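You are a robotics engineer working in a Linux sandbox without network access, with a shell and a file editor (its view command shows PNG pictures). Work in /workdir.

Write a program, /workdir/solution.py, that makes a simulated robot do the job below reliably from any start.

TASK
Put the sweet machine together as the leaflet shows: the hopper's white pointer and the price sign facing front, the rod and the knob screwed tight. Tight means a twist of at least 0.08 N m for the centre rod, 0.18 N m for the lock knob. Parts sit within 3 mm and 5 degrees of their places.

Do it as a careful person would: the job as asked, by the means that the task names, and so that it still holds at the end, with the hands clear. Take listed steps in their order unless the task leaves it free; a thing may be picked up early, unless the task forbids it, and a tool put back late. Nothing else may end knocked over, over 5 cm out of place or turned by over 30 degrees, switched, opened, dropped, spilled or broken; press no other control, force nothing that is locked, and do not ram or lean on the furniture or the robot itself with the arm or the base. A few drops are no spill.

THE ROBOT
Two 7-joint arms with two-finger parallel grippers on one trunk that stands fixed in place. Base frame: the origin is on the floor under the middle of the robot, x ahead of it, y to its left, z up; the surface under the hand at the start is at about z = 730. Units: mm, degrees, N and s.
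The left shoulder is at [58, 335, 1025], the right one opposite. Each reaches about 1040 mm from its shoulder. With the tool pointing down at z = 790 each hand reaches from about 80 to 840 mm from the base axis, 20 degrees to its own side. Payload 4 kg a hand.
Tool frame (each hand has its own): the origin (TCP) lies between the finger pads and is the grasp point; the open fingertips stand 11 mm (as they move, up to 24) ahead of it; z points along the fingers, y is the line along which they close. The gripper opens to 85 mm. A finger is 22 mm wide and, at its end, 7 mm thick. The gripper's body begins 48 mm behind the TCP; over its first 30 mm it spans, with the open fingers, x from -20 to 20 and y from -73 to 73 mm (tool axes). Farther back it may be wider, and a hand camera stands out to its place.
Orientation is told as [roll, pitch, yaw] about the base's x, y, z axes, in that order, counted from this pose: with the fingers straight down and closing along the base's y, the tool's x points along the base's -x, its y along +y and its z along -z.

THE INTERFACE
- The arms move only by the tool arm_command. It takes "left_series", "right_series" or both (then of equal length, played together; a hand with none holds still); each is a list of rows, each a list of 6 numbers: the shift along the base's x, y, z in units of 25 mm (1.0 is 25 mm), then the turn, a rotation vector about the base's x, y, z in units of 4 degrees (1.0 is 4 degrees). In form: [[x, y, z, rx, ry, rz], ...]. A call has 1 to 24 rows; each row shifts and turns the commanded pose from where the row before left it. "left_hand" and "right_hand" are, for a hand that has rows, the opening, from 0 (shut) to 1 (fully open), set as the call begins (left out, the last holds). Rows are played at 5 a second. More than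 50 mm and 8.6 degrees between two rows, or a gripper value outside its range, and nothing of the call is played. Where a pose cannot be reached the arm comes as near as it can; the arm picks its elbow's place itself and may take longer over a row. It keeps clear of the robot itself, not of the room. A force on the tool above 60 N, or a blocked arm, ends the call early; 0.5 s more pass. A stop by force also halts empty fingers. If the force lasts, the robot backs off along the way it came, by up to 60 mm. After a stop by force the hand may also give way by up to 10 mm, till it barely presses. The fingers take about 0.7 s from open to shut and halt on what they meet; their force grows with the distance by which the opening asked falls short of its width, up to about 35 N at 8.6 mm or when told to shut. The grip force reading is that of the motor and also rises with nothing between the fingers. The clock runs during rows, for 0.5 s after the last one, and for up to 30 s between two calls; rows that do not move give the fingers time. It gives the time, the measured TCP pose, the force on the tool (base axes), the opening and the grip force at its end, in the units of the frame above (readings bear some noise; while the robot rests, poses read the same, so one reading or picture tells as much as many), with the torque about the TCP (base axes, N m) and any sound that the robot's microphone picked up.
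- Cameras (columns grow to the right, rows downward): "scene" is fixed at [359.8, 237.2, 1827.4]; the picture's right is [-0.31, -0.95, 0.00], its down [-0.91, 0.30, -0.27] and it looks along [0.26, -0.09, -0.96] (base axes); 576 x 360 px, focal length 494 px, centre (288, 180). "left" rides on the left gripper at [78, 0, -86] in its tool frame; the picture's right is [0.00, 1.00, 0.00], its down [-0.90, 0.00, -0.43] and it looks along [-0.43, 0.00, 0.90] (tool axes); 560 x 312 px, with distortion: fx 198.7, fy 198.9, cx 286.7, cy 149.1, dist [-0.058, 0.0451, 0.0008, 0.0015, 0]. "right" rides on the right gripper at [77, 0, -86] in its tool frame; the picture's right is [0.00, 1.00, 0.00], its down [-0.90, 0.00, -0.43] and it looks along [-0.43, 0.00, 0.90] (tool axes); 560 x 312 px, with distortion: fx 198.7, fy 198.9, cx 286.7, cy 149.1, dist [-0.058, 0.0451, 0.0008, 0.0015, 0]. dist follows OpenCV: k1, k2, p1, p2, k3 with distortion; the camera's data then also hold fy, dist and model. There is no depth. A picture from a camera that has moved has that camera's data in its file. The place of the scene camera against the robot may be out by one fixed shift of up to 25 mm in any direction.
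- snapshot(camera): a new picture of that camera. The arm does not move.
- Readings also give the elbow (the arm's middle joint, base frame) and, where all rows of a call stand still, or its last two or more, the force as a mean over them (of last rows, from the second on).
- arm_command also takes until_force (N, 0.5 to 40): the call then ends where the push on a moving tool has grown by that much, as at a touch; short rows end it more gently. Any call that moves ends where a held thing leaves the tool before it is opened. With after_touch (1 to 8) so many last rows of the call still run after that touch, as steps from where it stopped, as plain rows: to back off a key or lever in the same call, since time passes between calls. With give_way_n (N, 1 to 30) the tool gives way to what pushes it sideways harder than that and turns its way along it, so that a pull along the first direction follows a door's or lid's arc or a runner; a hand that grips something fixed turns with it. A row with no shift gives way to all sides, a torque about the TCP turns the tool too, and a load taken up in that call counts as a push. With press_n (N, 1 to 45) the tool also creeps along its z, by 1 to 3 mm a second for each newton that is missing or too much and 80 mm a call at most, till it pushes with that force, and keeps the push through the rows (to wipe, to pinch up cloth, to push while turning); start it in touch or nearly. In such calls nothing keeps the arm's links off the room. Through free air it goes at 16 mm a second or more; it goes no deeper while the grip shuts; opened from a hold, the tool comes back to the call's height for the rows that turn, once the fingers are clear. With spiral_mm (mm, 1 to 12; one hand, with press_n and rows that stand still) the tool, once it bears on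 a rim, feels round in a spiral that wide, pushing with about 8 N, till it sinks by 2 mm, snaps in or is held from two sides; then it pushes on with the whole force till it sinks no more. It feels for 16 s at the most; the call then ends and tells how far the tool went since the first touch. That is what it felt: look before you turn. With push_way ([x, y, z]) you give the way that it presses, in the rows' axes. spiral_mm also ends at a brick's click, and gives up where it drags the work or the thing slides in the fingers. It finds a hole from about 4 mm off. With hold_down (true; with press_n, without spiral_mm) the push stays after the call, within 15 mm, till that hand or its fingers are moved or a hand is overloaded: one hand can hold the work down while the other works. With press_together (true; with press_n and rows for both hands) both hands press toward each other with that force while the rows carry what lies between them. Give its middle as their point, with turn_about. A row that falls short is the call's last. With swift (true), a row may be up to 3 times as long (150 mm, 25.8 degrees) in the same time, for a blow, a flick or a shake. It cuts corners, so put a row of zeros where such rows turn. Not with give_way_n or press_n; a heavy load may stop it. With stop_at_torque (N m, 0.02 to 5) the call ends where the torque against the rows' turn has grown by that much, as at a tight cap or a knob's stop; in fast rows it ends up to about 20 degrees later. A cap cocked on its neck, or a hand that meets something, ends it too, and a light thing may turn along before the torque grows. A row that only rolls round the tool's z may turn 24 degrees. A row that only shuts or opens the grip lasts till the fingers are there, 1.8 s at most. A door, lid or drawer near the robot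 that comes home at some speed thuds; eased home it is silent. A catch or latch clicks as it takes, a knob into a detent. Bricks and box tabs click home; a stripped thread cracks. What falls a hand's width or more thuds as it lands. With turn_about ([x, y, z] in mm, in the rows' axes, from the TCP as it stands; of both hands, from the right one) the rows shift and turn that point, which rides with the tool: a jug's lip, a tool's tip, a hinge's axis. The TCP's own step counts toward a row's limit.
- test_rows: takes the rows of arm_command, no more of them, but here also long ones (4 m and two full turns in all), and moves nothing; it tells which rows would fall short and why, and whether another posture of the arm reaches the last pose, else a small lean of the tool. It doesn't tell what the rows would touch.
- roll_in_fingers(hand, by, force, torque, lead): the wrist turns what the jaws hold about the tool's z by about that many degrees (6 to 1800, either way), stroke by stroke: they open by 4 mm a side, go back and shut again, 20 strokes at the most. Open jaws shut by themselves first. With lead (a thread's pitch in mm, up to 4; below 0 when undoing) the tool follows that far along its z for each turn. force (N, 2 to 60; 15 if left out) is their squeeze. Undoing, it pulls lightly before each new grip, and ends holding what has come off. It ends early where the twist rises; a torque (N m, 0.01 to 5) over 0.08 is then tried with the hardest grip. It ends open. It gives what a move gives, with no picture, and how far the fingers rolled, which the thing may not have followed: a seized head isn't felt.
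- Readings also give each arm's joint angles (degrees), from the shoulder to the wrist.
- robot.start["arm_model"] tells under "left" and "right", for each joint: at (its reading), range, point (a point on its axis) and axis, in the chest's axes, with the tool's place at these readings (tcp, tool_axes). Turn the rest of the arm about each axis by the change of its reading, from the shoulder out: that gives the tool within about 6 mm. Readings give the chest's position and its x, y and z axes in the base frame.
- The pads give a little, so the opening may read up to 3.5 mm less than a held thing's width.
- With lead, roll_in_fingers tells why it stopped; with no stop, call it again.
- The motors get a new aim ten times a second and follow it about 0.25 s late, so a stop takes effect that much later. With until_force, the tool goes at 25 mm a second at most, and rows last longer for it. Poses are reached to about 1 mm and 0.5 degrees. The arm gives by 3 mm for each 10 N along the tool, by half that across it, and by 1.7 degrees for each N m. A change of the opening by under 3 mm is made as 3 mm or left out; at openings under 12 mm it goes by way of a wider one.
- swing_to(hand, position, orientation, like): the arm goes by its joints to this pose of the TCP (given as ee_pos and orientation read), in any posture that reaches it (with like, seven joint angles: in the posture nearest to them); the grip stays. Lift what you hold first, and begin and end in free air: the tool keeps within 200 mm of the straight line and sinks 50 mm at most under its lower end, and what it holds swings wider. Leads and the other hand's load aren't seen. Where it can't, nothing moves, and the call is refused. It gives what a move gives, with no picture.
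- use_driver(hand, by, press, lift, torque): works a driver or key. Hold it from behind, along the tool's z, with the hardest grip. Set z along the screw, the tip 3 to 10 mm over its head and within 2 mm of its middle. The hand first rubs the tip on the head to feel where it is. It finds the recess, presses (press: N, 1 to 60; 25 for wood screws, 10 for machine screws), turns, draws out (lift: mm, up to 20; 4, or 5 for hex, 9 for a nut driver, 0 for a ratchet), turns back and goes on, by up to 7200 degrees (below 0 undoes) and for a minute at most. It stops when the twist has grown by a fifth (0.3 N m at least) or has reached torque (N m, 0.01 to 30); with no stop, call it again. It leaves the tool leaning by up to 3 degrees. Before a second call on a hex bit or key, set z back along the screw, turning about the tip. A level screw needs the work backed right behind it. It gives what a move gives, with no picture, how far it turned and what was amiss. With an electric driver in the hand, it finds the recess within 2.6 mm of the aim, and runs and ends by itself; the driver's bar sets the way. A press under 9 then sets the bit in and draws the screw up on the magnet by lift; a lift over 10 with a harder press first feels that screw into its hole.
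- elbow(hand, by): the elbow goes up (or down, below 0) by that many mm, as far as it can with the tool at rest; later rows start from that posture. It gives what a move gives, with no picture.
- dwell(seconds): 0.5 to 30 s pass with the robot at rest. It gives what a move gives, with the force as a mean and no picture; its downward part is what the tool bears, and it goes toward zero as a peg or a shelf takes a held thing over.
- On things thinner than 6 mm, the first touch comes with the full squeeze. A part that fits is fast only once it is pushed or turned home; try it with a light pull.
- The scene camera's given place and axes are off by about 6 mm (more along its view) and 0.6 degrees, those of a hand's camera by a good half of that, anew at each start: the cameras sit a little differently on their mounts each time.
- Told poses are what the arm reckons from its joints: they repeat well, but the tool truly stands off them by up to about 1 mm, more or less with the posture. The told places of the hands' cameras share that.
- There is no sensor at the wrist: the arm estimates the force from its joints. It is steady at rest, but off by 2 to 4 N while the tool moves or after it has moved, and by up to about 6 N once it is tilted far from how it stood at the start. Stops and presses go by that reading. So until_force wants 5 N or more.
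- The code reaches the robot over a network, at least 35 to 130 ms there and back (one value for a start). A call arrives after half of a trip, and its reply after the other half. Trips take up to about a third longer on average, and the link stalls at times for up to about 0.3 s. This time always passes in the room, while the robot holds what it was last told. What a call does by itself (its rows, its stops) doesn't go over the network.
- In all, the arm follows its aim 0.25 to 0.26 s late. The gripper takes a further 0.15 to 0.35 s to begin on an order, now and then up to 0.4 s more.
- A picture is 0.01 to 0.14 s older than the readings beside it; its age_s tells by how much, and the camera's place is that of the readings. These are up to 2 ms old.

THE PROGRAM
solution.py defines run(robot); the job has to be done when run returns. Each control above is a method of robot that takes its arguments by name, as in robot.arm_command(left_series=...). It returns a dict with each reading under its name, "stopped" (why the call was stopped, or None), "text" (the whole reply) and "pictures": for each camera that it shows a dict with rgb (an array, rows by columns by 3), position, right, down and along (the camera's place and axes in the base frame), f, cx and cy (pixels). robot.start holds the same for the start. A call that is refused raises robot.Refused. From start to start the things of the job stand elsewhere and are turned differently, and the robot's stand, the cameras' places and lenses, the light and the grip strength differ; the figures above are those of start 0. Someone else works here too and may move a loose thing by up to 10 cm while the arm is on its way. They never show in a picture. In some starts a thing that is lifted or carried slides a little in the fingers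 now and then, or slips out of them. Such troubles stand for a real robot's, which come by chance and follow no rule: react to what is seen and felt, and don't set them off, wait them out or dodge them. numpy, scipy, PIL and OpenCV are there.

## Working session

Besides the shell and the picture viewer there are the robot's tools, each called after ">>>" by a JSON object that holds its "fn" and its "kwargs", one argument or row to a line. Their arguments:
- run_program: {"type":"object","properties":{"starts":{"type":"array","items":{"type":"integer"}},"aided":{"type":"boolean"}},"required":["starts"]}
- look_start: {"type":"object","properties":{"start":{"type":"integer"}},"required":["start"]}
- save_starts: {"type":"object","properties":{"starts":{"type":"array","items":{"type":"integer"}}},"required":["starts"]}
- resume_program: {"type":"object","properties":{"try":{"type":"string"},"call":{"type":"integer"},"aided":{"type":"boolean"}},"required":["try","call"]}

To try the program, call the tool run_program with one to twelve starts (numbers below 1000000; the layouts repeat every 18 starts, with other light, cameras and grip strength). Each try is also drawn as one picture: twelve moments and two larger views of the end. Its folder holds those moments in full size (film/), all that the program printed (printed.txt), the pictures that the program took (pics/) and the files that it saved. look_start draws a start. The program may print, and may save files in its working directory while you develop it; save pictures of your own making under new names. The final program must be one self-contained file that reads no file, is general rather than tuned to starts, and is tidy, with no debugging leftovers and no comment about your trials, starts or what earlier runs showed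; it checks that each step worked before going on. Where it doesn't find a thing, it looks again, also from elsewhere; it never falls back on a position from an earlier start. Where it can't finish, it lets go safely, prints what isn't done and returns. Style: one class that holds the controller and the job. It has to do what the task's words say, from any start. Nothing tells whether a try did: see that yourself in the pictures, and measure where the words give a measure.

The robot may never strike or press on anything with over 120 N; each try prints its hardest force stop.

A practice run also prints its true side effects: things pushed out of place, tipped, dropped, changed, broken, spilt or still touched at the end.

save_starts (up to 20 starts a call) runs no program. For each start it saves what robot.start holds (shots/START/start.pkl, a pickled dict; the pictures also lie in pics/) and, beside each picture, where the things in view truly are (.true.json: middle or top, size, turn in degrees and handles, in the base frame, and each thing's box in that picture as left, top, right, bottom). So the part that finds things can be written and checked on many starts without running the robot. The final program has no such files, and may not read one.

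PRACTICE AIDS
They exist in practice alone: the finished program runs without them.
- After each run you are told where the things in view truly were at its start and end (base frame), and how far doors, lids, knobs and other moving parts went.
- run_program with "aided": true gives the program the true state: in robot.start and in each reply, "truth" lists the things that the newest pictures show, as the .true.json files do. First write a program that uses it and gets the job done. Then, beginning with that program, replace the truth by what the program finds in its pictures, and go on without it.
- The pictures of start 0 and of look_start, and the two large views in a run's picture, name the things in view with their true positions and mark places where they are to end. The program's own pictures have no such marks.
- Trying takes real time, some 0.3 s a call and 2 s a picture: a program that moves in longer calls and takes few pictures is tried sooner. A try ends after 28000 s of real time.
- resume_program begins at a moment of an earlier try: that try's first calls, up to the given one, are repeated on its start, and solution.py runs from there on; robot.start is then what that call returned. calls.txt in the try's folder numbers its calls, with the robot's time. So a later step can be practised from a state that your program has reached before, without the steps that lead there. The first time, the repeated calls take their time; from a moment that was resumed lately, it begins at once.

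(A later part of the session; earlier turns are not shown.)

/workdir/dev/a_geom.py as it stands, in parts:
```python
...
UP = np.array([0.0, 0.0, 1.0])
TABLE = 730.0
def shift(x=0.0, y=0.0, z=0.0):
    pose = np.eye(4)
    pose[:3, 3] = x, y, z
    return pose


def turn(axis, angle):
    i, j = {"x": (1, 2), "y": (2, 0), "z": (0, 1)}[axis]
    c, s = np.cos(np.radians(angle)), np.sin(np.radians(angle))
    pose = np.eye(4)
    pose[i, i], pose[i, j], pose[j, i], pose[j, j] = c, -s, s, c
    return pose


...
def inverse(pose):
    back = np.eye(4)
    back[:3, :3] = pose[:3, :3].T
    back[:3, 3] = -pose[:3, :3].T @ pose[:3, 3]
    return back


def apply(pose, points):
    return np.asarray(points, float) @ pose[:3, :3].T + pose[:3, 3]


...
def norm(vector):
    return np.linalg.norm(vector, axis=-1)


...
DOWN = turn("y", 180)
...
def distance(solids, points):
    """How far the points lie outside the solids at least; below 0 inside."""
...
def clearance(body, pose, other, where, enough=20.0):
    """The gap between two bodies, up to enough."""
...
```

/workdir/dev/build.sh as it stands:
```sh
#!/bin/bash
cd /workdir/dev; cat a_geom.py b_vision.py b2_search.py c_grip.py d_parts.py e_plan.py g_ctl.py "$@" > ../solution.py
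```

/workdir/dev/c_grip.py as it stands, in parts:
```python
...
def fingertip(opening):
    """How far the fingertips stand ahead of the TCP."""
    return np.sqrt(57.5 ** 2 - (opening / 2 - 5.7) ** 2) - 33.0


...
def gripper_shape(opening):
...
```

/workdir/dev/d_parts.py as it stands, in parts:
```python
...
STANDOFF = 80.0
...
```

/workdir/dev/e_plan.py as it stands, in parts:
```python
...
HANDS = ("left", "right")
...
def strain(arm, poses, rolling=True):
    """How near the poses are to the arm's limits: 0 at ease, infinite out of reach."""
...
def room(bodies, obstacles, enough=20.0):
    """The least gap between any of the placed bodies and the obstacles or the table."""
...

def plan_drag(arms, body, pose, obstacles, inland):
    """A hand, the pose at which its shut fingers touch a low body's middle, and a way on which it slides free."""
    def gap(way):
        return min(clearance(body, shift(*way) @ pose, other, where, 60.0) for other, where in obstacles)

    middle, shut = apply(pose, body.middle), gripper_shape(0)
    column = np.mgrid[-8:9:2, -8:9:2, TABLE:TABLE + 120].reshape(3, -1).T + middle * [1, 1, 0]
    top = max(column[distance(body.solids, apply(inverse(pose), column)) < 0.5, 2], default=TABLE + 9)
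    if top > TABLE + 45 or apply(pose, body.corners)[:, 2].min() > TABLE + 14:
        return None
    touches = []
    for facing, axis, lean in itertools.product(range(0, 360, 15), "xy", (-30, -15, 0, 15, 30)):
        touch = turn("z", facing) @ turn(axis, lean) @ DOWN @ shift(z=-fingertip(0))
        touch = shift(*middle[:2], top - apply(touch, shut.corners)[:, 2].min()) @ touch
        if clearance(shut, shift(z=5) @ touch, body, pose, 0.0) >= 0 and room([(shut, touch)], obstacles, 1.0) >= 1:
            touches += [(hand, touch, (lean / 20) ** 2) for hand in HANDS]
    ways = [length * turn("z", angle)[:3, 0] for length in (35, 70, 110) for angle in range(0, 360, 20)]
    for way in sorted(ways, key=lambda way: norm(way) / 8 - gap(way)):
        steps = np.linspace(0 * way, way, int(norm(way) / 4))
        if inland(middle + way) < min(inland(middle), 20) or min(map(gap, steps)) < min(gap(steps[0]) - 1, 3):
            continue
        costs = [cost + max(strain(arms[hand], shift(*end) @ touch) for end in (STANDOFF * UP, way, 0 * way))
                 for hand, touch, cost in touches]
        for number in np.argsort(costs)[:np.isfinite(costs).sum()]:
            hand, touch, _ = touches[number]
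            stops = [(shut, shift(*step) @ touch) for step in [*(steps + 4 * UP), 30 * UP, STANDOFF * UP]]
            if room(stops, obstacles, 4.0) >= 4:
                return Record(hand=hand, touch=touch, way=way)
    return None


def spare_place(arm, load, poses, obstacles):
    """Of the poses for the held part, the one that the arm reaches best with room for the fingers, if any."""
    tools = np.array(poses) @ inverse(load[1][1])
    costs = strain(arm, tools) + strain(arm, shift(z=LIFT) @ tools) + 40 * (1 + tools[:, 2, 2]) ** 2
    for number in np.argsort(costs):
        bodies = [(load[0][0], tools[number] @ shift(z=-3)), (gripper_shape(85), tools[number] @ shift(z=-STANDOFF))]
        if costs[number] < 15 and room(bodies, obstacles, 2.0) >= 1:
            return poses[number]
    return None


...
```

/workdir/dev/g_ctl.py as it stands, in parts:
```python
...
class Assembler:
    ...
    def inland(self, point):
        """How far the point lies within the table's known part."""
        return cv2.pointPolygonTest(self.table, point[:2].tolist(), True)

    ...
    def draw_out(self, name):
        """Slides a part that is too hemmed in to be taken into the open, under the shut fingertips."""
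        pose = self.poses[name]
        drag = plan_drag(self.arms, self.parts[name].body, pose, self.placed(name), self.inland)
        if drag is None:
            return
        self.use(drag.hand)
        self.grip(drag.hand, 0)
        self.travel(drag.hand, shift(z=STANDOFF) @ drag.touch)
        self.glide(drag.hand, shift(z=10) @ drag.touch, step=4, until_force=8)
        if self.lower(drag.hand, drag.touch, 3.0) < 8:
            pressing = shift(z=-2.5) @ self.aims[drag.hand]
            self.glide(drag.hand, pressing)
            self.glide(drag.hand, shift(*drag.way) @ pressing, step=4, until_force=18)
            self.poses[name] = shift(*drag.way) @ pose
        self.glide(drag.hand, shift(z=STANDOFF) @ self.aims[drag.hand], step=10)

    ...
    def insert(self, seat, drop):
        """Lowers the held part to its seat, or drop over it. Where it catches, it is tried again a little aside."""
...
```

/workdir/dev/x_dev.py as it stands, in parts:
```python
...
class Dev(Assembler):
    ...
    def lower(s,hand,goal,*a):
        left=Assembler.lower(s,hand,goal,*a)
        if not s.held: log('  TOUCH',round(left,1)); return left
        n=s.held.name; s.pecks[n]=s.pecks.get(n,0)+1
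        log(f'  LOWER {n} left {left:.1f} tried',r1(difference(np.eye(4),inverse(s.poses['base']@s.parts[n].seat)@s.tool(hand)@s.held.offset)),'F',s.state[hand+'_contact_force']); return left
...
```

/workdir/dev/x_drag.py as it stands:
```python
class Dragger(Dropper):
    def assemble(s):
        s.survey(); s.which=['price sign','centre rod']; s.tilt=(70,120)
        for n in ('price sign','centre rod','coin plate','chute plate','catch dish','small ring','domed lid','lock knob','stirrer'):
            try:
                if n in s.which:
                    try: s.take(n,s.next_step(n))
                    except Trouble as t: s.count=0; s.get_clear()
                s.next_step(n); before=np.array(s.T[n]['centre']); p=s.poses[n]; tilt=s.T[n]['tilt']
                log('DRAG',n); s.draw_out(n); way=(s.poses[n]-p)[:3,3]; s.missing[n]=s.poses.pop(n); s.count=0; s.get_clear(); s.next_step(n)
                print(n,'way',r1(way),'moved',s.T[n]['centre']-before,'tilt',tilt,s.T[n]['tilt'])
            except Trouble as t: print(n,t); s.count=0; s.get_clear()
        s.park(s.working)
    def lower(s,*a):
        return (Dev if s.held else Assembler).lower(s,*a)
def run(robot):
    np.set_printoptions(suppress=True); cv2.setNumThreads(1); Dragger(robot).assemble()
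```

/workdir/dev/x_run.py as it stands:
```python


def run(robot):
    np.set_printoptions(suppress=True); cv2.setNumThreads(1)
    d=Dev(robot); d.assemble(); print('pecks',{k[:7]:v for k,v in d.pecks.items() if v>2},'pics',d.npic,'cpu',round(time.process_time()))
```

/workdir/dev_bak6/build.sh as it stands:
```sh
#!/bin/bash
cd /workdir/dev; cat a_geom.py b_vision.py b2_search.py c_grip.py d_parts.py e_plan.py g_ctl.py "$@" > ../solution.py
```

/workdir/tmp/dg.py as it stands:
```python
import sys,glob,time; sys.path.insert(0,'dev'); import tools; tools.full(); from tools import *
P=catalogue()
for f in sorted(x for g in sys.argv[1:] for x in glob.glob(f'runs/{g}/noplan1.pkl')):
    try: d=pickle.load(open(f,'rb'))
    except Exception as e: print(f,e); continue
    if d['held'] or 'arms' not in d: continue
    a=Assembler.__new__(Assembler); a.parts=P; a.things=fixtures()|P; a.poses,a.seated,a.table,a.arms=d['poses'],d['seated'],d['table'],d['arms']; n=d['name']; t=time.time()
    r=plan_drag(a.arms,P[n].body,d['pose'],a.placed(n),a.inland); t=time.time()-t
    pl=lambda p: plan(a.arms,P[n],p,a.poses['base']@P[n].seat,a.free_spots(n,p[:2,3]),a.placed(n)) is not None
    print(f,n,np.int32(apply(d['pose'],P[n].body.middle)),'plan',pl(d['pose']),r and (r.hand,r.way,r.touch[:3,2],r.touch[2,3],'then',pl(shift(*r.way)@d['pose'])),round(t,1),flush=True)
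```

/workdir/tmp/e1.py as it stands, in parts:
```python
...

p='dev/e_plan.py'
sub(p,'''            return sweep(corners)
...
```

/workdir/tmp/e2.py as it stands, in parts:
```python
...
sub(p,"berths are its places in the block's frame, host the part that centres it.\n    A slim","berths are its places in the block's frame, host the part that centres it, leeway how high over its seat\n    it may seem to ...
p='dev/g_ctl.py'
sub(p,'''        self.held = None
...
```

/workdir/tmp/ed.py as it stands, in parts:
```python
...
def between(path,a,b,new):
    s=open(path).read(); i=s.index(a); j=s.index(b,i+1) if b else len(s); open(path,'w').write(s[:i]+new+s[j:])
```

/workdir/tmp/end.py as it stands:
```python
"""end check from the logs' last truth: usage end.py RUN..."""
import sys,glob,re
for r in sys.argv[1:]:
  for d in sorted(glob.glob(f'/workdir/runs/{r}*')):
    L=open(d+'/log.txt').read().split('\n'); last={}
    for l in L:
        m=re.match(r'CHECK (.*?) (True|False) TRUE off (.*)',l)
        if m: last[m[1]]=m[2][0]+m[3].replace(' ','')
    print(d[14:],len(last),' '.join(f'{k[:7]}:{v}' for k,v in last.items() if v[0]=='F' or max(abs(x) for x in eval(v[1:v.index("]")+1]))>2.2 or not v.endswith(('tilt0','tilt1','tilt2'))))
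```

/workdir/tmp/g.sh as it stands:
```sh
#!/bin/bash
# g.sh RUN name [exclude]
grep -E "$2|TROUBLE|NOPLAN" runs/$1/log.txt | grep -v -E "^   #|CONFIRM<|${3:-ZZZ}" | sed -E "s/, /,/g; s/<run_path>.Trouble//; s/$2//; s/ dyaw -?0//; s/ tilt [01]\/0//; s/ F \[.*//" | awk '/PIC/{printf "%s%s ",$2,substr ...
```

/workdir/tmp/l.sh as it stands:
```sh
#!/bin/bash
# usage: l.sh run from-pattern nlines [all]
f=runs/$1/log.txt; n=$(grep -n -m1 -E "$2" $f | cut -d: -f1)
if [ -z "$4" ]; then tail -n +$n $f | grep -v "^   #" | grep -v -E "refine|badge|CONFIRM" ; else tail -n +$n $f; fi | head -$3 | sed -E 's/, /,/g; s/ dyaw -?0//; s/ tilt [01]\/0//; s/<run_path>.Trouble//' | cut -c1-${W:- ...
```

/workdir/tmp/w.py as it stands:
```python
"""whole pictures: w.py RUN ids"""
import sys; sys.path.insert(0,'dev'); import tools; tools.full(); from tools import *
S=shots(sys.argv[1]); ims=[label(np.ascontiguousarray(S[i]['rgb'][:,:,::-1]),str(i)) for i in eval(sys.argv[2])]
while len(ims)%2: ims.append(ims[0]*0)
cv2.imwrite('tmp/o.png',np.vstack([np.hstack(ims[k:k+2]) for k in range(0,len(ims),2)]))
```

```bash
cd /workdir && export OMP_NUM_THREADS=1 && grep -E "^DRAG|TOUCH|CAND (price|centre)" runs/031_start45/log.txt | cut -c1-170 | head -16; grep -B400 "^DRAG centre" runs/031_start45/log.txt | grep PIC | tail -2; grep -B400 "^DRAG price" runs/031_start45/log.txt | grep PIC | tail -2
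```

```text
  CAND centre rod [(0.52, [701, -309, 789], 0), (0.26, [1097, -288, 737], 90), (0.24, [896, -483, 737], 90), (0.23, [1100, -276, 737], 90)]
  CAND price sign [(0.6, [651, -294, 768], 0), (0.35, [654, -285, 768], 0), (0.32, [648, -304, 768], 0), (0.18, [658, -267, 768], 0)]
  CAND price sign [(0.69, [650, -293, 768], 0), (0.35, [646, -305, 767], 0), (0.34, [654, -283, 768], 0), (0.15, [661, -266, 768], 0)]
  CAND price sign [(1.08, [631, -100, 731], 90), (1.08, [631, -100, 731], 90), (1.08, [631, -100, 731], 90), (0.8, [622, -101, 731], 90)]
  CAND price sign [(1.05, [631, -99, 731], 90), (1.05, [631, -99, 731], 90), (0.79, [623, -101, 731], 90), (0.79, [623, -101, 731], 90)]
DRAG price sign
  CAND price sign [(1.12, [631, -99, 731], 90), (1.12, [631, -99, 731], 90), (1.06, [631, -99, 731], 90), (0.82, [622, -101, 731], 90)]
  CAND price sign [(1.08, [631, -99, 731], 90), (1.08, [631, -99, 731], 90), (1.04, [631, -99, 731], 90), (0.81, [623, -101, 731], 90)]
  CAND centre rod [(0.62, [547, -145, 736], 90), (0.6, [548, -145, 736], 91), (0.6, [548, -145, 736], 91), (0.57, [548, -145, 740], 91)]
  CAND centre rod [(0.56, [548, -146, 737], 90), (0.56, [548, -145, 737], 91), (0.5, [561, -116, 738], 90), (0.48, [561, -116, 737], 90)]
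DRAG centre rod
  CAND centre rod [(0.59, [548, -146, 737], 90), (0.47, [549, -146, 737], 90), (0.39, [564, -117, 737], 90), (0.38, [556, -132, 737], 90)]
DRAG coin plate
DRAG chute plate
DRAG catch dish
DRAG small ring
  PIC 49 right look_round<decide<relocate<next_step centre rod
  PIC 50 right look_round<decide<relocate<next_step centre rod
  PIC 32 right look_round<decide<relocate<next_step price sign
  PIC 33 right look_round<decide<relocate<next_step price sign
```

```bash
cd /workdir && export OMP_NUM_THREADS=1 && W=210 tmp/l.sh 031_start45 "^DRAG centre" 12 all | sed -E 's/ q=\[[^]]*\]//'; W=210 tmp/l.sh 031_start45 "^DRAG price" 12 all | sed -E 's/ q=\[[^]]*\]//';  python tmp/w.py 031_start45 "(32,50)"
```

```text
DRAG centre rod
TROUBLE NoneType: None
   #225 t=476.5 r arm_c n=1 {'right_hand': 1.0} -> [548.1,-148.7,878.2] F[-0.5,0.8,0.7] M[-0.13,0.05,-0.01] o=85.2  
   #226 t=479.4 r arm_c n=12 {'until_force': 15} -> [548.5,-147.9,938.3] F[-0.5,1.3,0.0] M[-0.17,0.03,-0.16] o=85.2  
   #227 t=480.6 r arm_c n=3  -> [548.2,-148.6,980.1] F[-0.7,3.2,0.1] M[-0.44,0.12,-0.07] o=85.2  
   #228 t=483.8 r arm_c n=13  -> [548.6,-162.7,983.9] F[-1.1,2.2,0.5] M[-0.21,-0.06,0.07] o=85.2  
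   #229 t=486.7 r arm_c n=12  -> [547.9,-175.3,986.7] F[-0.6,2.3,1.0] M[-0.36,0.11,-0.04] o=85.2  
  PIC 51 right look_round<relocate<next_step centre rod
   #232 t=491.0 r arm_c n=13  -> [577.3,-145.7,986.3] F[-1.9,1.3,1.4] M[-0.28,-0.3,-0.04] o=85.2  
  PIC 52 right look_round<relocate<next_step centre rod
   #235 t=495.3 r arm_c n=13  -> [548.2,-118.5,986.6] F[1.5,0.9,1.2] M[0.08,0.35,0.12] o=85.2  
  PIC 53 right look_round<relocate<next_step centre rod
DRAG price sign
TROUBLE NoneType: None
   #134 t=279.6 r arm_c n=1 {'right_hand': 1.0} -> [631.0,-104.0,874.5] F[-0.8,1.3,0.4] M[-0.13,0.04,-0.05] o=85.2  
   #135 t=282.8 r arm_c n=13 {'until_force': 15} -> [630.9,-103.7,934.0] F[-0.3,0.7,-1.5] M[-0.08,0.0,-0.01] o=85.2  
   #136 t=283.9 r arm_c n=3  -> [630.9,-104.3,980.2] F[-1.2,1.8,-0.6] M[-0.3,-0.03,-0.07] o=85.2  
   #137 t=287.2 r arm_c n=13  -> [630.7,-116.1,983.7] F[-1.4,1.7,0.9] M[-0.15,-0.14,-0.16] o=85.2  
   #138 t=290.1 r arm_c n=12  -> [631.1,-128.2,986.9] F[-1.0,1.0,0.3] M[-0.16,-0.08,-0.09] o=85.2  
  PIC 34 right look_round<relocate<next_step price sign
   #141 t=294.4 r arm_c n=13  -> [617.4,-99.4,989.7] F[-0.5,1.6,-0.5] M[-0.22,-0.14,-0.01] o=85.2  
  PIC 35 right look_round<relocate<next_step price sign
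   #144 t=298.7 r arm_c n=13  -> [632.3,-71.5,986.8] F[-1.3,0.9,2.8] M[-0.14,-0.23,-0.01] o=85.2  
  PIC 36 right look_round<relocate<next_step price sign
```

View /workdir/tmp/o.png

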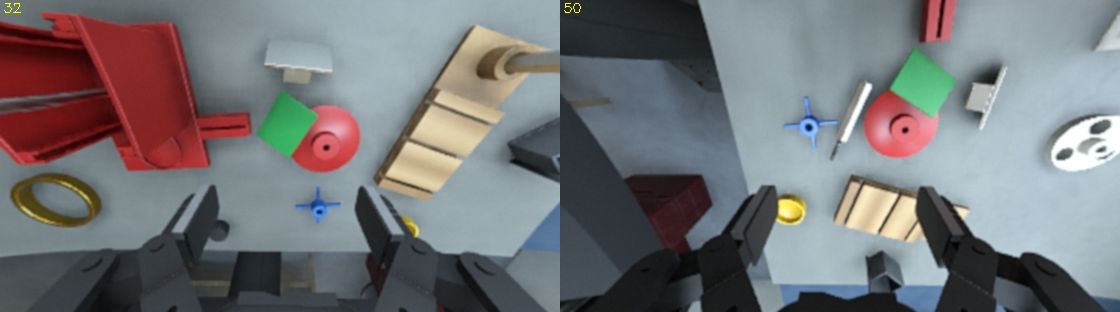

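```bash
cd /workdir && export OMP_NUM_THREADS=1 && python - <<'EOF'
import sys; sys.path.insert(0,'tmp'); from ed import *
e='dev/e_plan.py'
between(e,'def plan_drag(','def spare_place(','''def plan_drag(arms, body, pose, obstacles, inland):
    """A hand, the pose at which its shut fingers touch a low body's middle, and a way on which it slides free."""
    def steps(way):
        return np.linspace(0 * way, way, int(norm(way) / 4))

    def trouble(way):
        gaps = [min(clearance(body, shift(*step) @ pose, other, where, 60.0) for other, where in obstacles)
                for step in steps(way)]
        return norm(way) / 8 + gaps[0] - gaps[-1] + 2 * np.maximum(min(gaps[0], 3) - np.array(gaps), 0).sum()

    middle, shut = apply(pose, body.middle), gripper_shape(0)
    column = np.mgrid[-8:9:2, -8:9:2, TABLE:TABLE + 120].reshape(3, -1).T + middle * [1, 1, 0]
    top = max(column[distance(body.solids, apply(inverse(pose), column)) < 0.5, 2], default=TABLE + 9)
    if top > TABLE + 45 or apply(pose, body.corners)[:, 2].min() > TABLE + 14:
        return None
    touches = []
    for facing, axis, lean in itertools.product(range(0, 360, 15), "xy", (-30, -15, 0, 15, 30)):
        touch = turn("z", facing) @ turn(axis, lean) @ DOWN @ shift(z=-fingertip(0))
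        touch = shift(*middle[:2], top - apply(touch, shut.corners)[:, 2].min()) @ touch
        if clearance(shut, shift(z=5) @ touch, body, pose, 0.0) >= 0 and room([(shut, touch)], obstacles, 1.0) >= 1:
            touches += [(hand, touch, (lean / 20) ** 2) for hand in HANDS]
    ways = [length * turn("z", angle)[:3, 0] for length in (45, 80, 120) for angle in range(0, 360, 15)]
    ways = [(trouble(way), way) for way in ways if inland(middle + way) > min(inland(middle), 20)]
    for way in [way for cost, way in sorted(ways, key=lambda pair: pair[0]) if cost < 40]:
        costs = [cost + max(strain(arms[hand], shift(*end) @ touch) for end in (STANDOFF * UP, way, 0 * way))
                 for hand, touch, cost in touches]
        for number in np.argsort(costs)[:np.isfinite(costs).sum()]:
            hand, touch, _ = touches[number]
            stops = [(shut, shift(*step) @ touch) for step in [*(steps(way) + 4 * UP), 30 * UP, STANDOFF * UP]]
            if room(stops, obstacles, 3.0) >= 3:
                return Record(hand=hand, touch=touch, way=way)
    return None


''')
sub('dev/x_drag.py',"'coin plate','chute plate','catch dish','small ring','domed lid','lock knob','stirrer'","'price sign','centre rod','coin plate','coin plate'")
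sub('dev/x_drag.py',"if n in s.which:","if n in s.which and n not in s.dropped:")
EOF
python tmp/dg.py "*"; dev/build.sh x_dev.py x_drop.py x_drag.py
```

```text
runs/021_start10000/noplan1.pkl catch dish [669 -25 746] plan False ('right', array([ 56.57, -56.57,   0.  ]), array([ 0.07,  0.25, -0.97]), np.float64(785.2386234572515), 'then', False) 3.8
runs/021_start13010/noplan1.pkl price sign [ 528 -412  768] plan False None 0.0
runs/024_start22/noplan1.pkl centre rod [649   5 737] plan False ('left', array([-56.57,  56.57,   0.  ]), array([-0.  , -0.26, -0.97]), np.float64(770.2386234572515), 'then', True) 4.8
runs/024_start23/noplan1.pkl coin plate [677  90 805] plan False None 0.0
runs/027_start34/noplan1.pkl dosing wheel [ 865 -313  741] plan False None 1.6
runs/030_start45/noplan1.pkl price sign [746 -27 731] plan False ('right', array([-22.5 , -38.97,   0.  ]), array([ 0.25,  0.07, -0.97]), np.float64(758.3327567993927), 'then', True) 3.5
runs/030_start49/noplan1.pkl catch dish [657 -63 754] plan False None 0.0
runs/031_start45/noplan1.pkl price sign [631 -99 731] plan False None 4.1
```

>>> {"fn": "run_program", "kwargs": {
  "starts": [46],
  "aided": true
}}

```text
start 46: the program ran to its end; ended at 857 s after 390 calls; force stops 0; side effects: none; picture: runs/032_start46/film.png
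truly, at the start (base frame, mm): sweet machine base middle [666.0, 25.0, 805.0], turned -95.0 degrees; coin box middle [655.0, -439.0, 770.0], turned 180.0 degrees; catch dish middle [497.0, -57.0, 737.0], turned 108.0 degrees; chute plate middle [599.0, -180.0, 739.0], turned 101.0 degrees; coin plate middle [500.0, -152.0, 739.0], turned 19.0 degrees; price sign middle [549.0, -303.0, 768.0], turned -83.0 degrees; hopper middle [678.0, 346.0, 750.0], turned -73.0 degrees; dosing wheel middle [750.0, -348.0, 741.0], turned -22.0 degrees; stirrer middle [477.0, 89.0, 738.0], turned -84.0 degrees; large ring middle [609.0, 537.0, 738.0], turned -13.0 degrees; globe middle [680.0, 206.0, 777.0], turned -91.0 degrees; small ring middle [531.0, 372.0, 737.0], turned -67.0 degrees; domed lid middle [830.0, -161.0, 743.0], turned -91.0 degrees; centre rod middle [602.0, -297.0, 789.0], turned -83.0 degrees; lock knob middle [512.0, 8.0, 740.0], turned -91.0 degrees; parts block middle [529.0, -306.0, 743.0], turned -83.0 degrees
truly, at the end (base frame, mm): sweet machine base middle [666.0, 25.0, 805.0], turned -95.0 degrees; coin box middle [655.0, -439.0, 770.0], turned 180.0 degrees; catch dish middle [497.0, -57.0, 737.0], turned 108.0 degrees; chute plate middle [599.0, -181.0, 739.0], turned 101.0 degrees; coin plate middle [500.0, -152.0, 739.0], turned 19.0 degrees; price sign middle [679.0, -186.0, 731.0], turned -92.0 degrees; hopper middle [678.0, 346.0, 750.0], turned -73.0 degrees; dosing wheel middle [750.0, -348.0, 741.0], turned -22.0 degrees; stirrer middle [477.0, 89.0, 738.0], turned -84.0 degrees; large ring middle [609.0, 537.0, 738.0], turned -13.0 degrees; globe middle [680.0, 206.0, 777.0], turned -91.0 degrees; small ring middle [531.0, 372.0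, 737.0], turned -67.0 degrees; domed lid middle [830.0, -161.0, 743.0], turned -91.0 degrees; centre rod middle [659.0, -144.0, 739.0], turned -157.0 degrees; lock knob middle [512.0, 8.0, 740.0], turned -91.0 degrees; clothes peg middle [550.0, -680.0, 728.0], turned -70.0 degrees
  found price sign 769 -52 731 err [-0.5, -0.4, 0.8] dyaw -0 tilt 90/90
  found price sign 711 -156 731 err [-0.2, -0.1, 0.5] dyaw 0 tilt 90/90
price sign way [-60.0, -103.9, 0.0] moved [ -58. -104.    0.] tilt 90 90
  found price sign 719 -160 731 err [0.5, -0.2, 0.7] dyaw 1 tilt 90/90
  found centre rod 697 -119 739 err [2.9, 1.4, -1.6] dyaw -0 tilt 90/88
  found price sign 720 -116 731 err [0.0, -0.8, 0.6] dyaw 0 tilt 90/90
  found centre rod 699 -75 739 err [-0.3, 0.1, -0.1] dyaw 0 tilt 88/88
centre rod way [0.0, 45.0, 0.0] moved [ 2. 44.  0.] tilt 88 88
  found price sign 720 -116 731 err [0.0, -0.8, 0.5] dyaw 0 tilt 90/90
price sign way [0.0, 0.0, 0.0] moved [0. 0. 0.] tilt 90 90
  found centre rod 659 -144 739 err [-0.4, -0.5, 0.1] dyaw -0 tilt 88/88
centre rod way [-40.0, -69.3, 0.0] moved [-40. -69.   0.] tilt 88 88
  found coin plate 500 -152 739 err [-1.0, -0.4, -0.4] dyaw 0 tilt 126/126
coin plate way [-39.0, -22.5, 0.0] moved [0. 0. 0.] tilt 126 126
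  found coin plate 500 -152 739 err [-1.0, -0.4, -0.6] dyaw 0 tilt 125/126
coin plate way [-39.0, -22.5, 0.0] moved [0. 0. 0.] tilt 126 126
```

```bash
cd /workdir && export OMP_NUM_THREADS=1 && python - <<'EOF'
import sys; sys.path.insert(0,'tmp'); from ed import *
sub('dev/e_plan.py','return Record(hand=hand, touch=touch, way=way)','return Record(hand=hand, touch=touch, way=way, depth=max(top - TABLE - 6, 3))')
sub('dev/g_ctl.py','self.lower(drag.hand, drag.touch, 3.0)','self.lower(drag.hand, drag.touch, drag.depth)')
EOF
dev/build.sh x_dev.py x_run.py; python -c "import solution"
```

```text
(no output)
```

>>> {"fn": "run_program", "kwargs": {
  "starts": [51,53,54,55,56,57],
  "aided": true
}}

```text
start 51: the program ran to its end; ended at 2001 s after 1143 calls; force stops 0; side effects: none; picture: runs/033_start51/film.png
truly, at the start (base frame, mm): sweet machine base middle [616.0, -21.0, 805.0], turned -105.0 degrees; coin box middle [811.0, -289.0, 770.0], turned -107.0 degrees; catch dish middle [468.0, -110.0, 737.0], turned -66.0 degrees; chute plate middle [403.0, -414.0, 739.0], turned -144.0 degrees; coin plate middle [385.0, -199.0, 739.0], turned -116.0 degrees; price sign middle [537.0, -315.0, 768.0], turned -90.0 degrees; hopper middle [668.0, 440.0, 750.0], turned -148.0 degrees; dosing wheel middle [797.0, -400.0, 741.0], turned 135.0 degrees; stirrer middle [444.0, 53.0, 738.0], turned -50.0 degrees; large ring middle [452.0, 361.0, 738.0], turned -89.0 degrees; globe middle [632.0, 211.0, 777.0], turned -77.0 degrees; small ring middle [461.0, 206.0, 737.0], turned -172.0 degrees; domed lid middle [591.0, -212.0, 743.0], turned 91.0 degrees; centre rod middle [590.0, -315.0, 789.0], turned -90.0 degrees; lock knob middle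 [469.0, -39.0, 740.0], turned 138.0 degrees; parts block middle [517.0, -315.0, 743.0], turned -90.0 degrees
truly, at the end (base frame, mm): sweet machine base middle [616.0, -21.0, 805.0], turned -106.0 degrees; catch dish middle [575.0, 22.0, 749.0], turned -142.0 degrees; chute plate middle [598.0, 15.0, 761.0], turned -106.0 degrees; coin plate middle [602.0, 13.0, 801.0], turned -106.0 degrees; price sign middle [577.0, -69.0, 769.0], turned -105.0 degrees; hopper middle [641.0, 3.0, 839.0], turned -106.0 degrees; dosing wheel middle [648.0, 1.0, 842.0], turned 134.0 degrees; stirrer middle [648.0, 1.0, 861.0], turned -17.0 degrees; large ring middle [647.0, 0.0, 839.0], turned 137.0 degrees; globe middle [647.0, 1.0, 894.0], turned -94.0 degrees; small ring middle [646.0, 1.0, 937.0], turned 50.0 degrees; domed lid middle [647.0, 1.0, 951.0], turned 1.0 degrees; centre rod middle [648.0, 1.0, 923.0], turned -110.0 degrees; lock knob middle [648.0, 1.0, 975.0], turned -139.0 degrees; clothes peg middle [500.0, -680.0, 728.0], turned -70.0 degrees; parts block middle [517.0, -315.0, 743.0], turned -90.0 degrees
The sweet machine is together.
pecks {'hopper': 8, 'lock kn': 5} pics 148 cpu 142

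start 53: the program ran to its end; ended at 1942 s after 1083 calls; force stops 0; side effects: none; picture: runs/033_start53/film.png
truly, at the start (base frame, mm): sweet machine base middle [491.0, -75.0, 805.0], turned -94.0 degrees; coin box middle [342.0, 12.0, 770.0], turned -177.0 degrees; catch dish middle [337.0, -187.0, 737.0], turned 129.0 degrees; chute plate middle [391.0, -443.0, 739.0], turned -86.0 degrees; coin plate middle [498.0, -461.0, 739.0], turned -6.0 degrees; price sign middle [468.0, -339.0, 768.0], turned -94.0 degrees; hopper middle [669.0, 417.0, 750.0], turned 38.0 degrees; dosing wheel middle [615.0, -356.0, 741.0], turned -50.0 degrees; stirrer middle [332.0, 99.0, 738.0], turned 17.0 degrees; large ring middle [431.0, 430.0, 738.0], turned 16.0 degrees; globe middle [523.0, 128.0, 777.0], turned 46.0 degrees; small ring middle [325.0, 220.0, 737.0], turned 7.0 degrees; domed lid middle [449.0, -230.0, 743.0], turned -87.0 degrees; centre rod middle [521.0, -343.0, 789.0], turned -94.0 degrees; lock knob middle [309.0, -91.0, 740.0], turned 25.0 degrees; parts block middle [448.0, -338.0, 743.0], turned -94.0 degrees
truly, at the end (base frame, mm): sweet machine base middle [491.0, -75.0, 805.0], turned -94.0 degrees; catch dish middle [443.0, -41.0, 749.0], turned -160.0 degrees; chute plate middle [467.0, -43.0, 761.0], turned -94.0 degrees; coin plate middle [471.0, -43.0, 801.0], turned -94.0 degrees; price sign middle [462.0, -130.0, 769.0], turned -93.0 degrees; hopper middle [511.0, -47.0, 839.0], turned -94.0 degrees; dosing wheel middle [518.0, -47.0, 842.0], turned 145.0 degrees; stirrer middle [518.0, -47.0, 861.0], turned -96.0 degrees; large ring middle [518.0, -47.0, 839.0], turned -19.0 degrees; globe middle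 [517.0, -47.0, 894.0], turned -49.0 degrees; small ring middle [517.0, -47.0, 937.0], turned -89.0 degrees; domed lid middle [518.0, -47.0, 951.0], turned 175.0 degrees; centre rod middle [518.0, -47.0, 923.0], turned -70.0 degrees; lock knob middle [518.0, -47.0, 975.0], turned 157.0 degrees; red tape gun middle [461.0, 669.0, 759.0], turned 10.0 degrees; parts block middle [447.0, -338.0, 743.0], turned -93.0 degrees
The sweet machine is together.
pecks {'hopper': 8, 'small r': 3} pics 142 cpu 138

start 54: the program ran to its end; ended at 2301 s after 1328 calls; force stops 0; side effects: none; picture: runs/033_start54/film.png
truly, at the start (base frame, mm): sweet machine base middle [665.0, 99.0, 805.0], turned -173.0 degrees; coin box middle [800.0, -325.0, 770.0], turned 51.0 degrees; catch dish middle [462.0, -103.0, 737.0], turned 47.0 degrees; chute plate middle [505.0, -3.0, 739.0], turned 178.0 degrees; coin plate middle [541.0, -70.0, 739.0], turned -162.0 degrees; price sign middle [611.0, -301.0, 768.0], turned -112.0 degrees; hopper middle [788.0, 460.0, 750.0], turned 103.0 degrees; dosing wheel middle [874.0, -175.0, 741.0], turned -170.0 degrees; stirrer middle [486.0, 104.0, 738.0], turned 128.0 degrees; large ring middle [589.0, 474.0, 738.0], turned -148.0 degrees; globe middle [710.0, 311.0, 777.0], turned 10.0 degrees; small ring middle [549.0, 319.0, 737.0], turned -121.0 degrees; domed lid middle [659.0, -102.0, 743.0], turned -94.0 degrees; centre rod middle [660.0, -321.0, 789.0], turned -112.0 degrees; lock knob middle [571.0, -26.0, 740.0], turned -78.0 degrees; parts block middle [593.0, -293.0, 743.0], turned -112.0 degrees
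truly, at the end (base frame, mm): sweet machine base middle [664.0, 99.0, 805.0], turned -173.0 degrees; coin box middle [700.0, 51.0, 782.0], turned -174.0 degrees; catch dish middle [688.0, 153.0, 749.0], turned -56.0 degrees; chute plate middle [691.0, 130.0, 761.0], turned -174.0 degrees; coin plate middle [691.0, 125.0, 801.0], turned -173.0 degrees; price sign middle [605.0, 118.0, 769.0], turned -173.0 degrees; hopper middle [696.0, 84.0, 839.0], turned -174.0 degrees; dosing wheel middle [697.0, 78.0, 842.0], turned -174.0 degrees; stirrer middle [697.0, 78.0, 861.0], turned -173.0 degrees; large ring middle [696.0, 78.0, 839.0], turned -143.0 degrees; globe middle [697.0, 79.0, 894.0], turned 74.0 degrees; small ring middle [696.0, 79.0, 937.0], turned -11.0 degrees; domed lid middle [697.0, 79.0, 951.0], turned -93.0 degrees; centre rod middle [697.0, 78.0, 923.0], turned -9.0 degrees; lock knob middle [697.0, 78.0, 975.0], turned -10.0 degrees; clothes peg middle [550.0, -630.0, 728.0], turned -70.0 degrees
catch dish: it slipped from the fingers; trying again
  found catch dish 614 77 737 err [-0.4, 0.3, 0.1] dyaw -0 tilt 0/0
catch dish: there is no way to go on with it; trying again
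  found catch dish 614 77 737 err [0.0, 1.0, 0.2] dyaw 0 tilt 180/0
catch dish: there is no way to go on with it; trying again
  found catch dish 614 77 737 err [-0.3, 0.2, 0.0] dyaw -0 tilt 0/0
catch dish: there is no way to go on with it; trying again
  found catch dish 581 45 737 err [0.2, 0.3, 0.3] dyaw -0 tilt 0/0
dosing wheel: it slipped from the fingers; trying again
  found dosing wheel 874 -172 741 err [-0.8, 1.1, 0.1] dyaw -0 tilt 0/0
The sweet machine is together.
pecks {'coin bo': 3, 'hopper': 4, 'domed l': 6, 'lock kn': 3} pics 172 cpu 156

start 55: the program ran to its end; ended at 1887 s after 1069 calls; force stops 0; side effects: none; picture: runs/033_start55/film.png
truly, at the start (base frame, mm): sweet machine base middle [564.0, -105.0, 805.0], turned -91.0 degrees; coin box middle [432.0, -198.0, 770.0], turned -102.0 degrees; catch dish middle [356.0, -154.0, 737.0], turned 78.0 degrees; chute plate middle [343.0, -233.0, 739.0], turned 5.0 degrees; coin plate middle [402.0, -507.0, 739.0], turned 78.0 degrees; price sign middle [538.0, -448.0, 768.0], turned -107.0 degrees; hopper middle [654.0, 263.0, 750.0], turned 0.0 degrees; dosing wheel middle [448.0, -309.0, 741.0], turned -117.0 degrees; stirrer middle [408.0, -20.0, 738.0], turned -69.0 degrees; large ring middle [403.0, 296.0, 738.0], turned 179.0 degrees; globe middle [565.0, 98.0, 777.0], turned -139.0 degrees; small ring middle [406.0, 116.0, 737.0], turned 94.0 degrees; domed lid middle [595.0, -282.0, 743.0], turned -101.0 degrees; centre rod middle [589.0, -464.0, 789.0], turned -107.0 degrees; lock knob middle [422.0, -111.0, 740.0], turned -73.0 degrees; parts block middle [519.0, -442.0, 743.0], turned -107.0 degrees
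truly, at the end (base frame, mm): sweet machine base middle [564.0, -105.0, 805.0], turned -92.0 degrees; catch dish middle [514.0, -74.0, 749.0], turned -15.0 degrees; chute plate middle [538.0, -75.0, 761.0], turned -92.0 degrees; coin plate middle [543.0, -75.0, 801.0], turned -92.0 degrees; price sign middle [538.0, -162.0, 769.0], turned -91.0 degrees; hopper middle [583.0, -75.0, 839.0], turned -91.0 degrees; dosing wheel middle [591.0, -75.0, 842.0], turned -91.0 degrees; stirrer middle [590.0, -75.0, 861.0], turned 178.0 degrees; large ring middle [590.0, -76.0, 839.0], turned 148.0 degrees; globe middle [590.0, -74.0, 894.0], turned -111.0 degrees; small ring middle [592.0, -101.0, 939.0], turned 67.0 degrees; domed lid middle [595.0, -282.0, 743.0], turned -101.0 degrees; centre rod middle [590.0, -76.0, 923.0], turned -72.0 degrees; lock knob middle [422.0, -111.0, 740.0], turned -73.0 degrees; red tape gun middle [511.0, 619.0, 759.0], turned 10.0 degrees; parts block middle [519.0, -443.0, 743.0], turned -108.0 degrees
price sign: it slipped from the fingers; trying again
  found price sign 541 -443 768 err [1.6, 1.0, -0.1] dyaw 0 tilt 1/3
small ring: it slipped from the fingers; trying again
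  found small ring 592 -101 939 
Stopped: the small ring is not found. Not mounted: small ring, domed lid, lock knob
pecks {'price s': 3, 'coin pl': 3, 'centre ': 4} pics 188 cpu 162

start 56: the program ran to its end; ended at 2191 s after 1222 calls; force stops 0; side effects: none; picture: runs/033_start56/film.png
truly, at the start (base frame, mm): sweet machine base middle [572.0, 55.0, 805.0], turned -178.0 degrees; coin box middle [413.0, -96.0, 770.0], turned -150.0 degrees; catch dish middle [331.0, -133.0, 737.0], turned 87.0 degrees; chute plate middle [535.0, -425.0, 739.0], turned 68.0 degrees; coin plate middle [375.0, -355.0, 738.0], turned -175.0 degrees; price sign middle [454.0, -298.0, 768.0], turned -97.0 degrees; hopper middle [604.0, 401.0, 750.0], turned 31.0 degrees; dosing wheel middle [614.0, -330.0, 741.0], turned -132.0 degrees; stirrer middle [368.0, 104.0, 738.0], turned -97.0 degrees; large ring middle [419.0, 366.0, 738.0], turned -173.0 degrees; globe middle [578.0, 227.0, 777.0], turned -78.0 degrees; small ring middle [430.0, 234.0, 737.0], turned -115.0 degrees; domed lid middle [614.0, -159.0, 743.0], turned 55.0 degrees; centre rod middle [507.0, -304.0, 789.0], turned -97.0 degrees; lock knob middle [439.0, 101.0, 740.0], turned 84.0 degrees; parts block middle [434.0, -295.0, 743.0], turned -97.0 degrees
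truly, at the end (base frame, mm): sweet machine base middle [572.0, 54.0, 805.0], turned -178.0 degrees; coin box middle [604.0, 4.0, 782.0], turned -179.0 degrees; catch dish middle [601.0, 106.0, 749.0], turned -93.0 degrees; chute plate middle [602.0, 82.0, 761.0], turned -178.0 degrees; price sign middle [515.0, 78.0, 769.0], turned -177.0 degrees; hopper middle [603.0, 37.0, 839.0], turned -178.0 degrees; dosing wheel middle [603.0, 30.0, 842.0], turned 62.0 degrees; stirrer middle [604.0, 30.0, 861.0], turned -178.0 degrees; large ring middle [602.0, 29.0, 839.0], turned 114.0 degrees; globe middle [602.0, 30.0, 894.0], turned 177.0 degrees; small ring middle [601.0, 30.0, 937.0], turned 109.0 degrees; domed lid middle [603.0, 31.0, 951.0], turned 8.0 degrees; centre rod middle [603.0, 30.0, 923.0], turned 36.0 degrees; lock knob middle [603.0, 30.0, 975.0], turned 77.0 degrees; clothes peg middle [450.0, -680.0, 728.0], turned -70.0 degrees; red tape gun middle [511.0, 719.0, 759.0], turned 10.0 degrees
catch dish: it is not where it was; trying again
  found catch dish 367 -179 737 err [-0.4, 0.2, 0.3] dyaw -0 tilt 0/0
coin plate: it is the other way round; trying again
coin plate: it is the other way round; trying again
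coin plate: it is the other way round; trying again
large ring: it slipped from the fingers; trying again
  found large ring 421 362 738 err [0.3, 0.5, -0.5] dyaw 0 tilt 0/0
The sweet machine is together.
pecks {'coin pl': 4, 'hopper': 7, 'centre ': 5, 'domed l': 3} pics 175 cpu 161

start 57: the program ran to its end; ended at 2243 s after 1271 calls; force stops 0; side effects: none; picture: runs/033_start57/film.png
truly, at the start (base frame, mm): sweet machine base middle [703.0, -71.0, 805.0], turned -94.0 degrees; coin box middle [652.0, -246.0, 770.0], turned 20.0 degrees; catch dish middle [512.0, 37.0, 737.0], turned -11.0 degrees; chute plate middle [532.0, -231.0, 739.0], turned 168.0 degrees; coin plate middle [549.0, -449.0, 739.0], turned 141.0 degrees; price sign middle [678.0, -357.0, 768.0], turned -92.0 degrees; hopper middle [712.0, 421.0, 750.0], turned 105.0 degrees; dosing wheel middle [945.0, -298.0, 741.0], turned 12.0 degrees; stirrer middle [636.0, 81.0, 738.0], turned 1.0 degrees; large ring middle [566.0, 427.0, 738.0], turned -8.0 degrees; globe middle [758.0, 167.0, 777.0], turned -89.0 degrees; small ring middle [571.0, 261.0, 737.0], turned 145.0 degrees; domed lid middle [755.0, -239.0, 743.0], turned -91.0 degrees; centre rod middle [731.0, -359.0, 789.0], turned -92.0 degrees; lock knob middle [562.0, -148.0, 740.0], turned 12.0 degrees; parts block middle [658.0, -356.0, 743.0], turned -92.0 degrees
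truly, at the end (base frame, mm): sweet machine base middle [703.0, -71.0, 805.0], turned -94.0 degrees; catch dish middle [655.0, -38.0, 749.0], turned -75.0 degrees; chute plate middle [679.0, -40.0, 761.0], turned -94.0 degrees; coin plate middle [683.0, -40.0, 801.0], turned -94.0 degrees; price sign middle [675.0, -127.0, 769.0], turned -93.0 degrees; hopper middle [723.0, -42.0, 839.0], turned -95.0 degrees; dosing wheel middle [731.0, -44.0, 842.0], turned 26.0 degrees; stirrer middle [731.0, -43.0, 861.0], turned -4.0 degrees; large ring middle [730.0, -42.0, 839.0], turned -117.0 degrees; globe middle [730.0, -44.0, 894.0], turned -145.0 degrees; small ring middle [729.0, -44.0, 937.0], turned 108.0 degrees; domed lid middle [730.0, -43.0, 951.0], turned -68.0 degrees; centre rod middle [730.0, -43.0, 923.0], turned -95.0 degrees; lock knob middle [730.0, -43.0, 975.0], turned -43.0 degrees; parts block middle [657.0, -356.0, 743.0], turned -93.0 degrees; red tape gun middle [661.0, 669.0, 759.0], turned 10.0 degrees
stirrer: it is not where it was; trying again
  found stirrer 629 146 738 err [0.5, -0.1, -0.4] dyaw 0 tilt 0/0
The sweet machine is together.
pecks {'hopper': 25, 'lock kn': 4} pics 153 cpu 140
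```

```bash
cd /workdir && export OMP_NUM_THREADS=1 && rm -rf dev_bak7 && cp -r dev dev_bak7 && python tmp/end.py 033; W=190 tmp/g.sh 033_start55 "small ring" | sed -n 4,26p; W=170 tmp/g.sh 033_start56 "coin plate" | head -50
```

```text
033_start51 14 small r:T[2.2,-2.4,0.0]yaw157tilt0
033_start53 14 
033_start54 14 large r:T[2.6,0.2,0.1]yaw31tilt0 domed l:T[0.4,-1.5,3.0]yaw82tilt3
033_start55 11 
033_start56 14 small r:T[2.6,0.6,0.0]yaw-71tilt0
033_start57 14 
PLAN  right  w 7.1999999999999975 call 846
126r   CONFIRM  err [-0.2,0.5,-0.2]
127r   CONFIRM  err [-0.2,0.4,-0.2]
TROUBLE : it slipped from the fingers
128r 129r 130r   CAND  [(0.1,[519,-55,767],46),(0.1,[589,-74,938],10),(0.1,[523,-91,766],47),(0.09,[522,-91,765],46)]
131r 132r 133r   CAND  [(0.07,[528,-59,759],48),(0.06,[526,-90,743],16),(0.06,[526,-56,742],16),(0.06,[528,-61,745],17)]
134r 135r 136r   CAND  [(0.07,[589,-73,997],0),(0.06,[589,-166,736],0),(0.02,[589,-75,938],13),(0.02,[588,-138,736],0)]
DECIDE  False 
137l 138l 139l 140l 141l 142r 143r 144r 145r 146r   CAND  [(0.05,[589,-75,942],8),(0.05,[590,-75,934],5),(0.04,[548,662,736],0),(0.04,[528,670,736],0)]
147r 148r 149r   CAND  [(0.07,[589,-73,997],0),(0.05,[589,-75,939],13),(0.03,[271,-25,736],0),(0.03,[587,-138,736],0)]
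150l 151l 152l   CAND  [(0.02,[546,615,737],0),(0.02,[550,643,736],0),(0.0,[546,616,765],46),(0.0,[532,616,766],49)]
153l 154l 155l   CAND  [(0.13,[588,-76,997],0),(0.08,[630,-110,736],0),(0.08,[624,-128,736],0),(0.01,[590,-77,936],7)]
DECIDE  False 
156l 157l 158l 159l 160l 161r 162r 163r 164r 165r   CAND  [(0.05,[543,663,736],0),(0.03,[550,671,736],0),(0.01,[590,-74,944],3),(0.01,[589,-73,937],2)]
166l 167l 168l   CAND  [(0.02,[548,615,737],0),(0.02,[551,643,736],0),(0.0,[545,616,766],47),(0.0,[534,615,756],26)]
DECIDE  False 
169l 170l 171l 172l 173l 174r 175r 176r 177r 178r   CAND  [(0.06,[589,-76,942],7),(0.05,[590,-74,938],8),(0.05,[589,-74,997],0),(0.04,[537,677,736],0)]
179r 180r 181r   CAND  [(0.07,[589,-73,997],0),(0.05,[589,-75,939],13),(0.03,[270,-28,736],0),(0.02,[588,-137,736],0)]
182r 183r 184r   CAND  [(0.12,[590,-128,736],0),(0.07,[590,-75,997],0),(0.02,[589,-77,943],5),(0.02,[589,-77,937],6)]
185l 186l 187l   CAND  [(0.02,[555,615,736],0),(0.02,[544,637,736],0),(0.0,[555,616,745],8),(0.0,[555,615,745],7)]
DECIDE  False 
TROUBLE LookupError: the  is not found
  CAND  [(0.73,[375,-354,738],90),(0.73,[375,-354,738],90),(0.41,[367,-355,738],90),(0.39,[376,-359,738],126)]
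20r 21r 22r   CAND  [(0.8,[375,-354,738],90),(0.8,[375,-354,738],90),(0.3,[374,-348,738],126),(0.29,[376,-362,738],126)]
DECIDE  True err [0.6,0.2,0.5] dyaw 180 tilt 90/90
TROUBLE : it is not where it was
PLAN  right  w 65 call 295
67r   CONFIRM  err [-0.0,0.3,0.5] dyaw 179 tilt 90/90
68r   CONFIRM  err [-0.0,1.3,0.6] dyaw 180 tilt 90/90
69r   LOWER  left -0.2 tried [169.5,233.2,-49.1,51.4,13.1,26.3]
PLAN  right  w 65 call 318
70r   CONFIRM  err [-0.0,1.5,-0.4] dyaw 178 tilt 53/126
71r   CONFIRM  err [0.6,0.7,-0.6] dyaw -179 tilt 53/126
72r 73r 74l   MEASURE  0.60 step [-0.1,0.2,-0.5,-0.3,-0.9,0.4] err [0.4,0.8,1.2] dyaw 179 tilt 1/179 | seen off [-0.4,0.5,61.3,1.1,0.2,-0.6] TRUE off [-0.0,1.5,60.0] yaw 
TROUBLE : it is the other way round
PLAN  left HANDOVER w 65 call 352
75r 76l   CONFIRM  err [0.1,2.9,0.5] dyaw -2 tilt 85/90
77l   CONFIRM  err [0.6,3.0,0.0] dyaw -3 tilt 82/90
78l 79l 80r   MEASURE  0.59 step [0.9,-0.0,0.6,-0.1,0.2,0.2] err [0.6,0.7,2.7] dyaw -1 tilt 0/5 | seen off [-0.2,-1.1,59.7,-0.3,-0.1,-0.1] TRUE off [-0.1,-0.5,57.0] yaw 1
TROUBLE : it is the other way round
PLAN  right HANDOVER w 65 call 392
81l 82r   CONFIRM  err [-0.9,-4.6,2.7] dyaw -179 tilt 92/95
83r   CONFIRM  err [-0.3,2.7,2.5] dyaw -178 tilt 90/95
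84r 85r 86l   MEASURE  0.58 step [0.9,0.5,-0.4,-0.1,1.2,-0.7] err [0.6,-1.4,-0.7] dyaw -179 tilt 1/174 | seen off [-0.8,-1.1,61.2,-1.0,0.4,0.9] TRUE off [-0.2,-2.5,62.0] 
TROUBLE : it is the other way round
PLAN  left HANDOVER w 65 call 427
87r 88l   CONFIRM  err [0.8,2.5,0.5] dyaw 2 tilt 95/95
89l   CONFIRM  err [-0.1,-1.3,0.4] tilt 94/95
90l 91l 92r   MEASURE  0.68 step [0.6,-0.2,-0.9,0.1,0.2,-0.2] err [0.3,-0.3,-1.8] tilt 0/1 | seen off [1.0,-0.0,61.4,-0.4,0.0,0.3] TRUE off [0.9,-0.5,63.0] yaw 0 tilt 1
  LOWER  left 43.1 tried [-1.3,-0.2,43.1,-0.2,0.3,0.2]
  LOWER  left 43.5 tried [-0.2,1.9,43.5,0.2,-0.2,-0.3]
93l   MEASURE  0.72 step [0.1,-0.1,-0.2,-0.0,0.0,0.0] err [0.1,0.3,-0.9] tilt 0/1 | seen off [0.1,1.4,47.4,0.2,-0.1,-0.2] TRUE off [-0.0,1.5,48.0] yaw 0 tilt 1
  LOWER  left 20.5 tried [0.1,-0.4,20.5,0.1,0.0,0.0]
94l   MEASURE  0.70 step [-0.2,0.0,-0.1,0.1,-1.0,-0.2] err [0.0,0.4,-1.9] tilt 1/1 | seen off [0.2,0.3,20.0,1.1,-0.0,0.2] TRUE off [-0.1,0.5,22.0] yaw 0 tilt 1
95l 96l   MEASURE  0.64 step [0.2,0.6,-0.1,1.0,0.1,-0.1] err [1.0,0.5,-0.1] | seen off [0.2,0.2,0.2,1.0,0.1,-0.1] TRUE off [0.9,0.5,0.0] yaw 0 tilt 0
CHECK  True TRUE off [0.9,0.5,0.0] yaw 0 tilt 0
TROUBLE : it slipped from the fingers
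```

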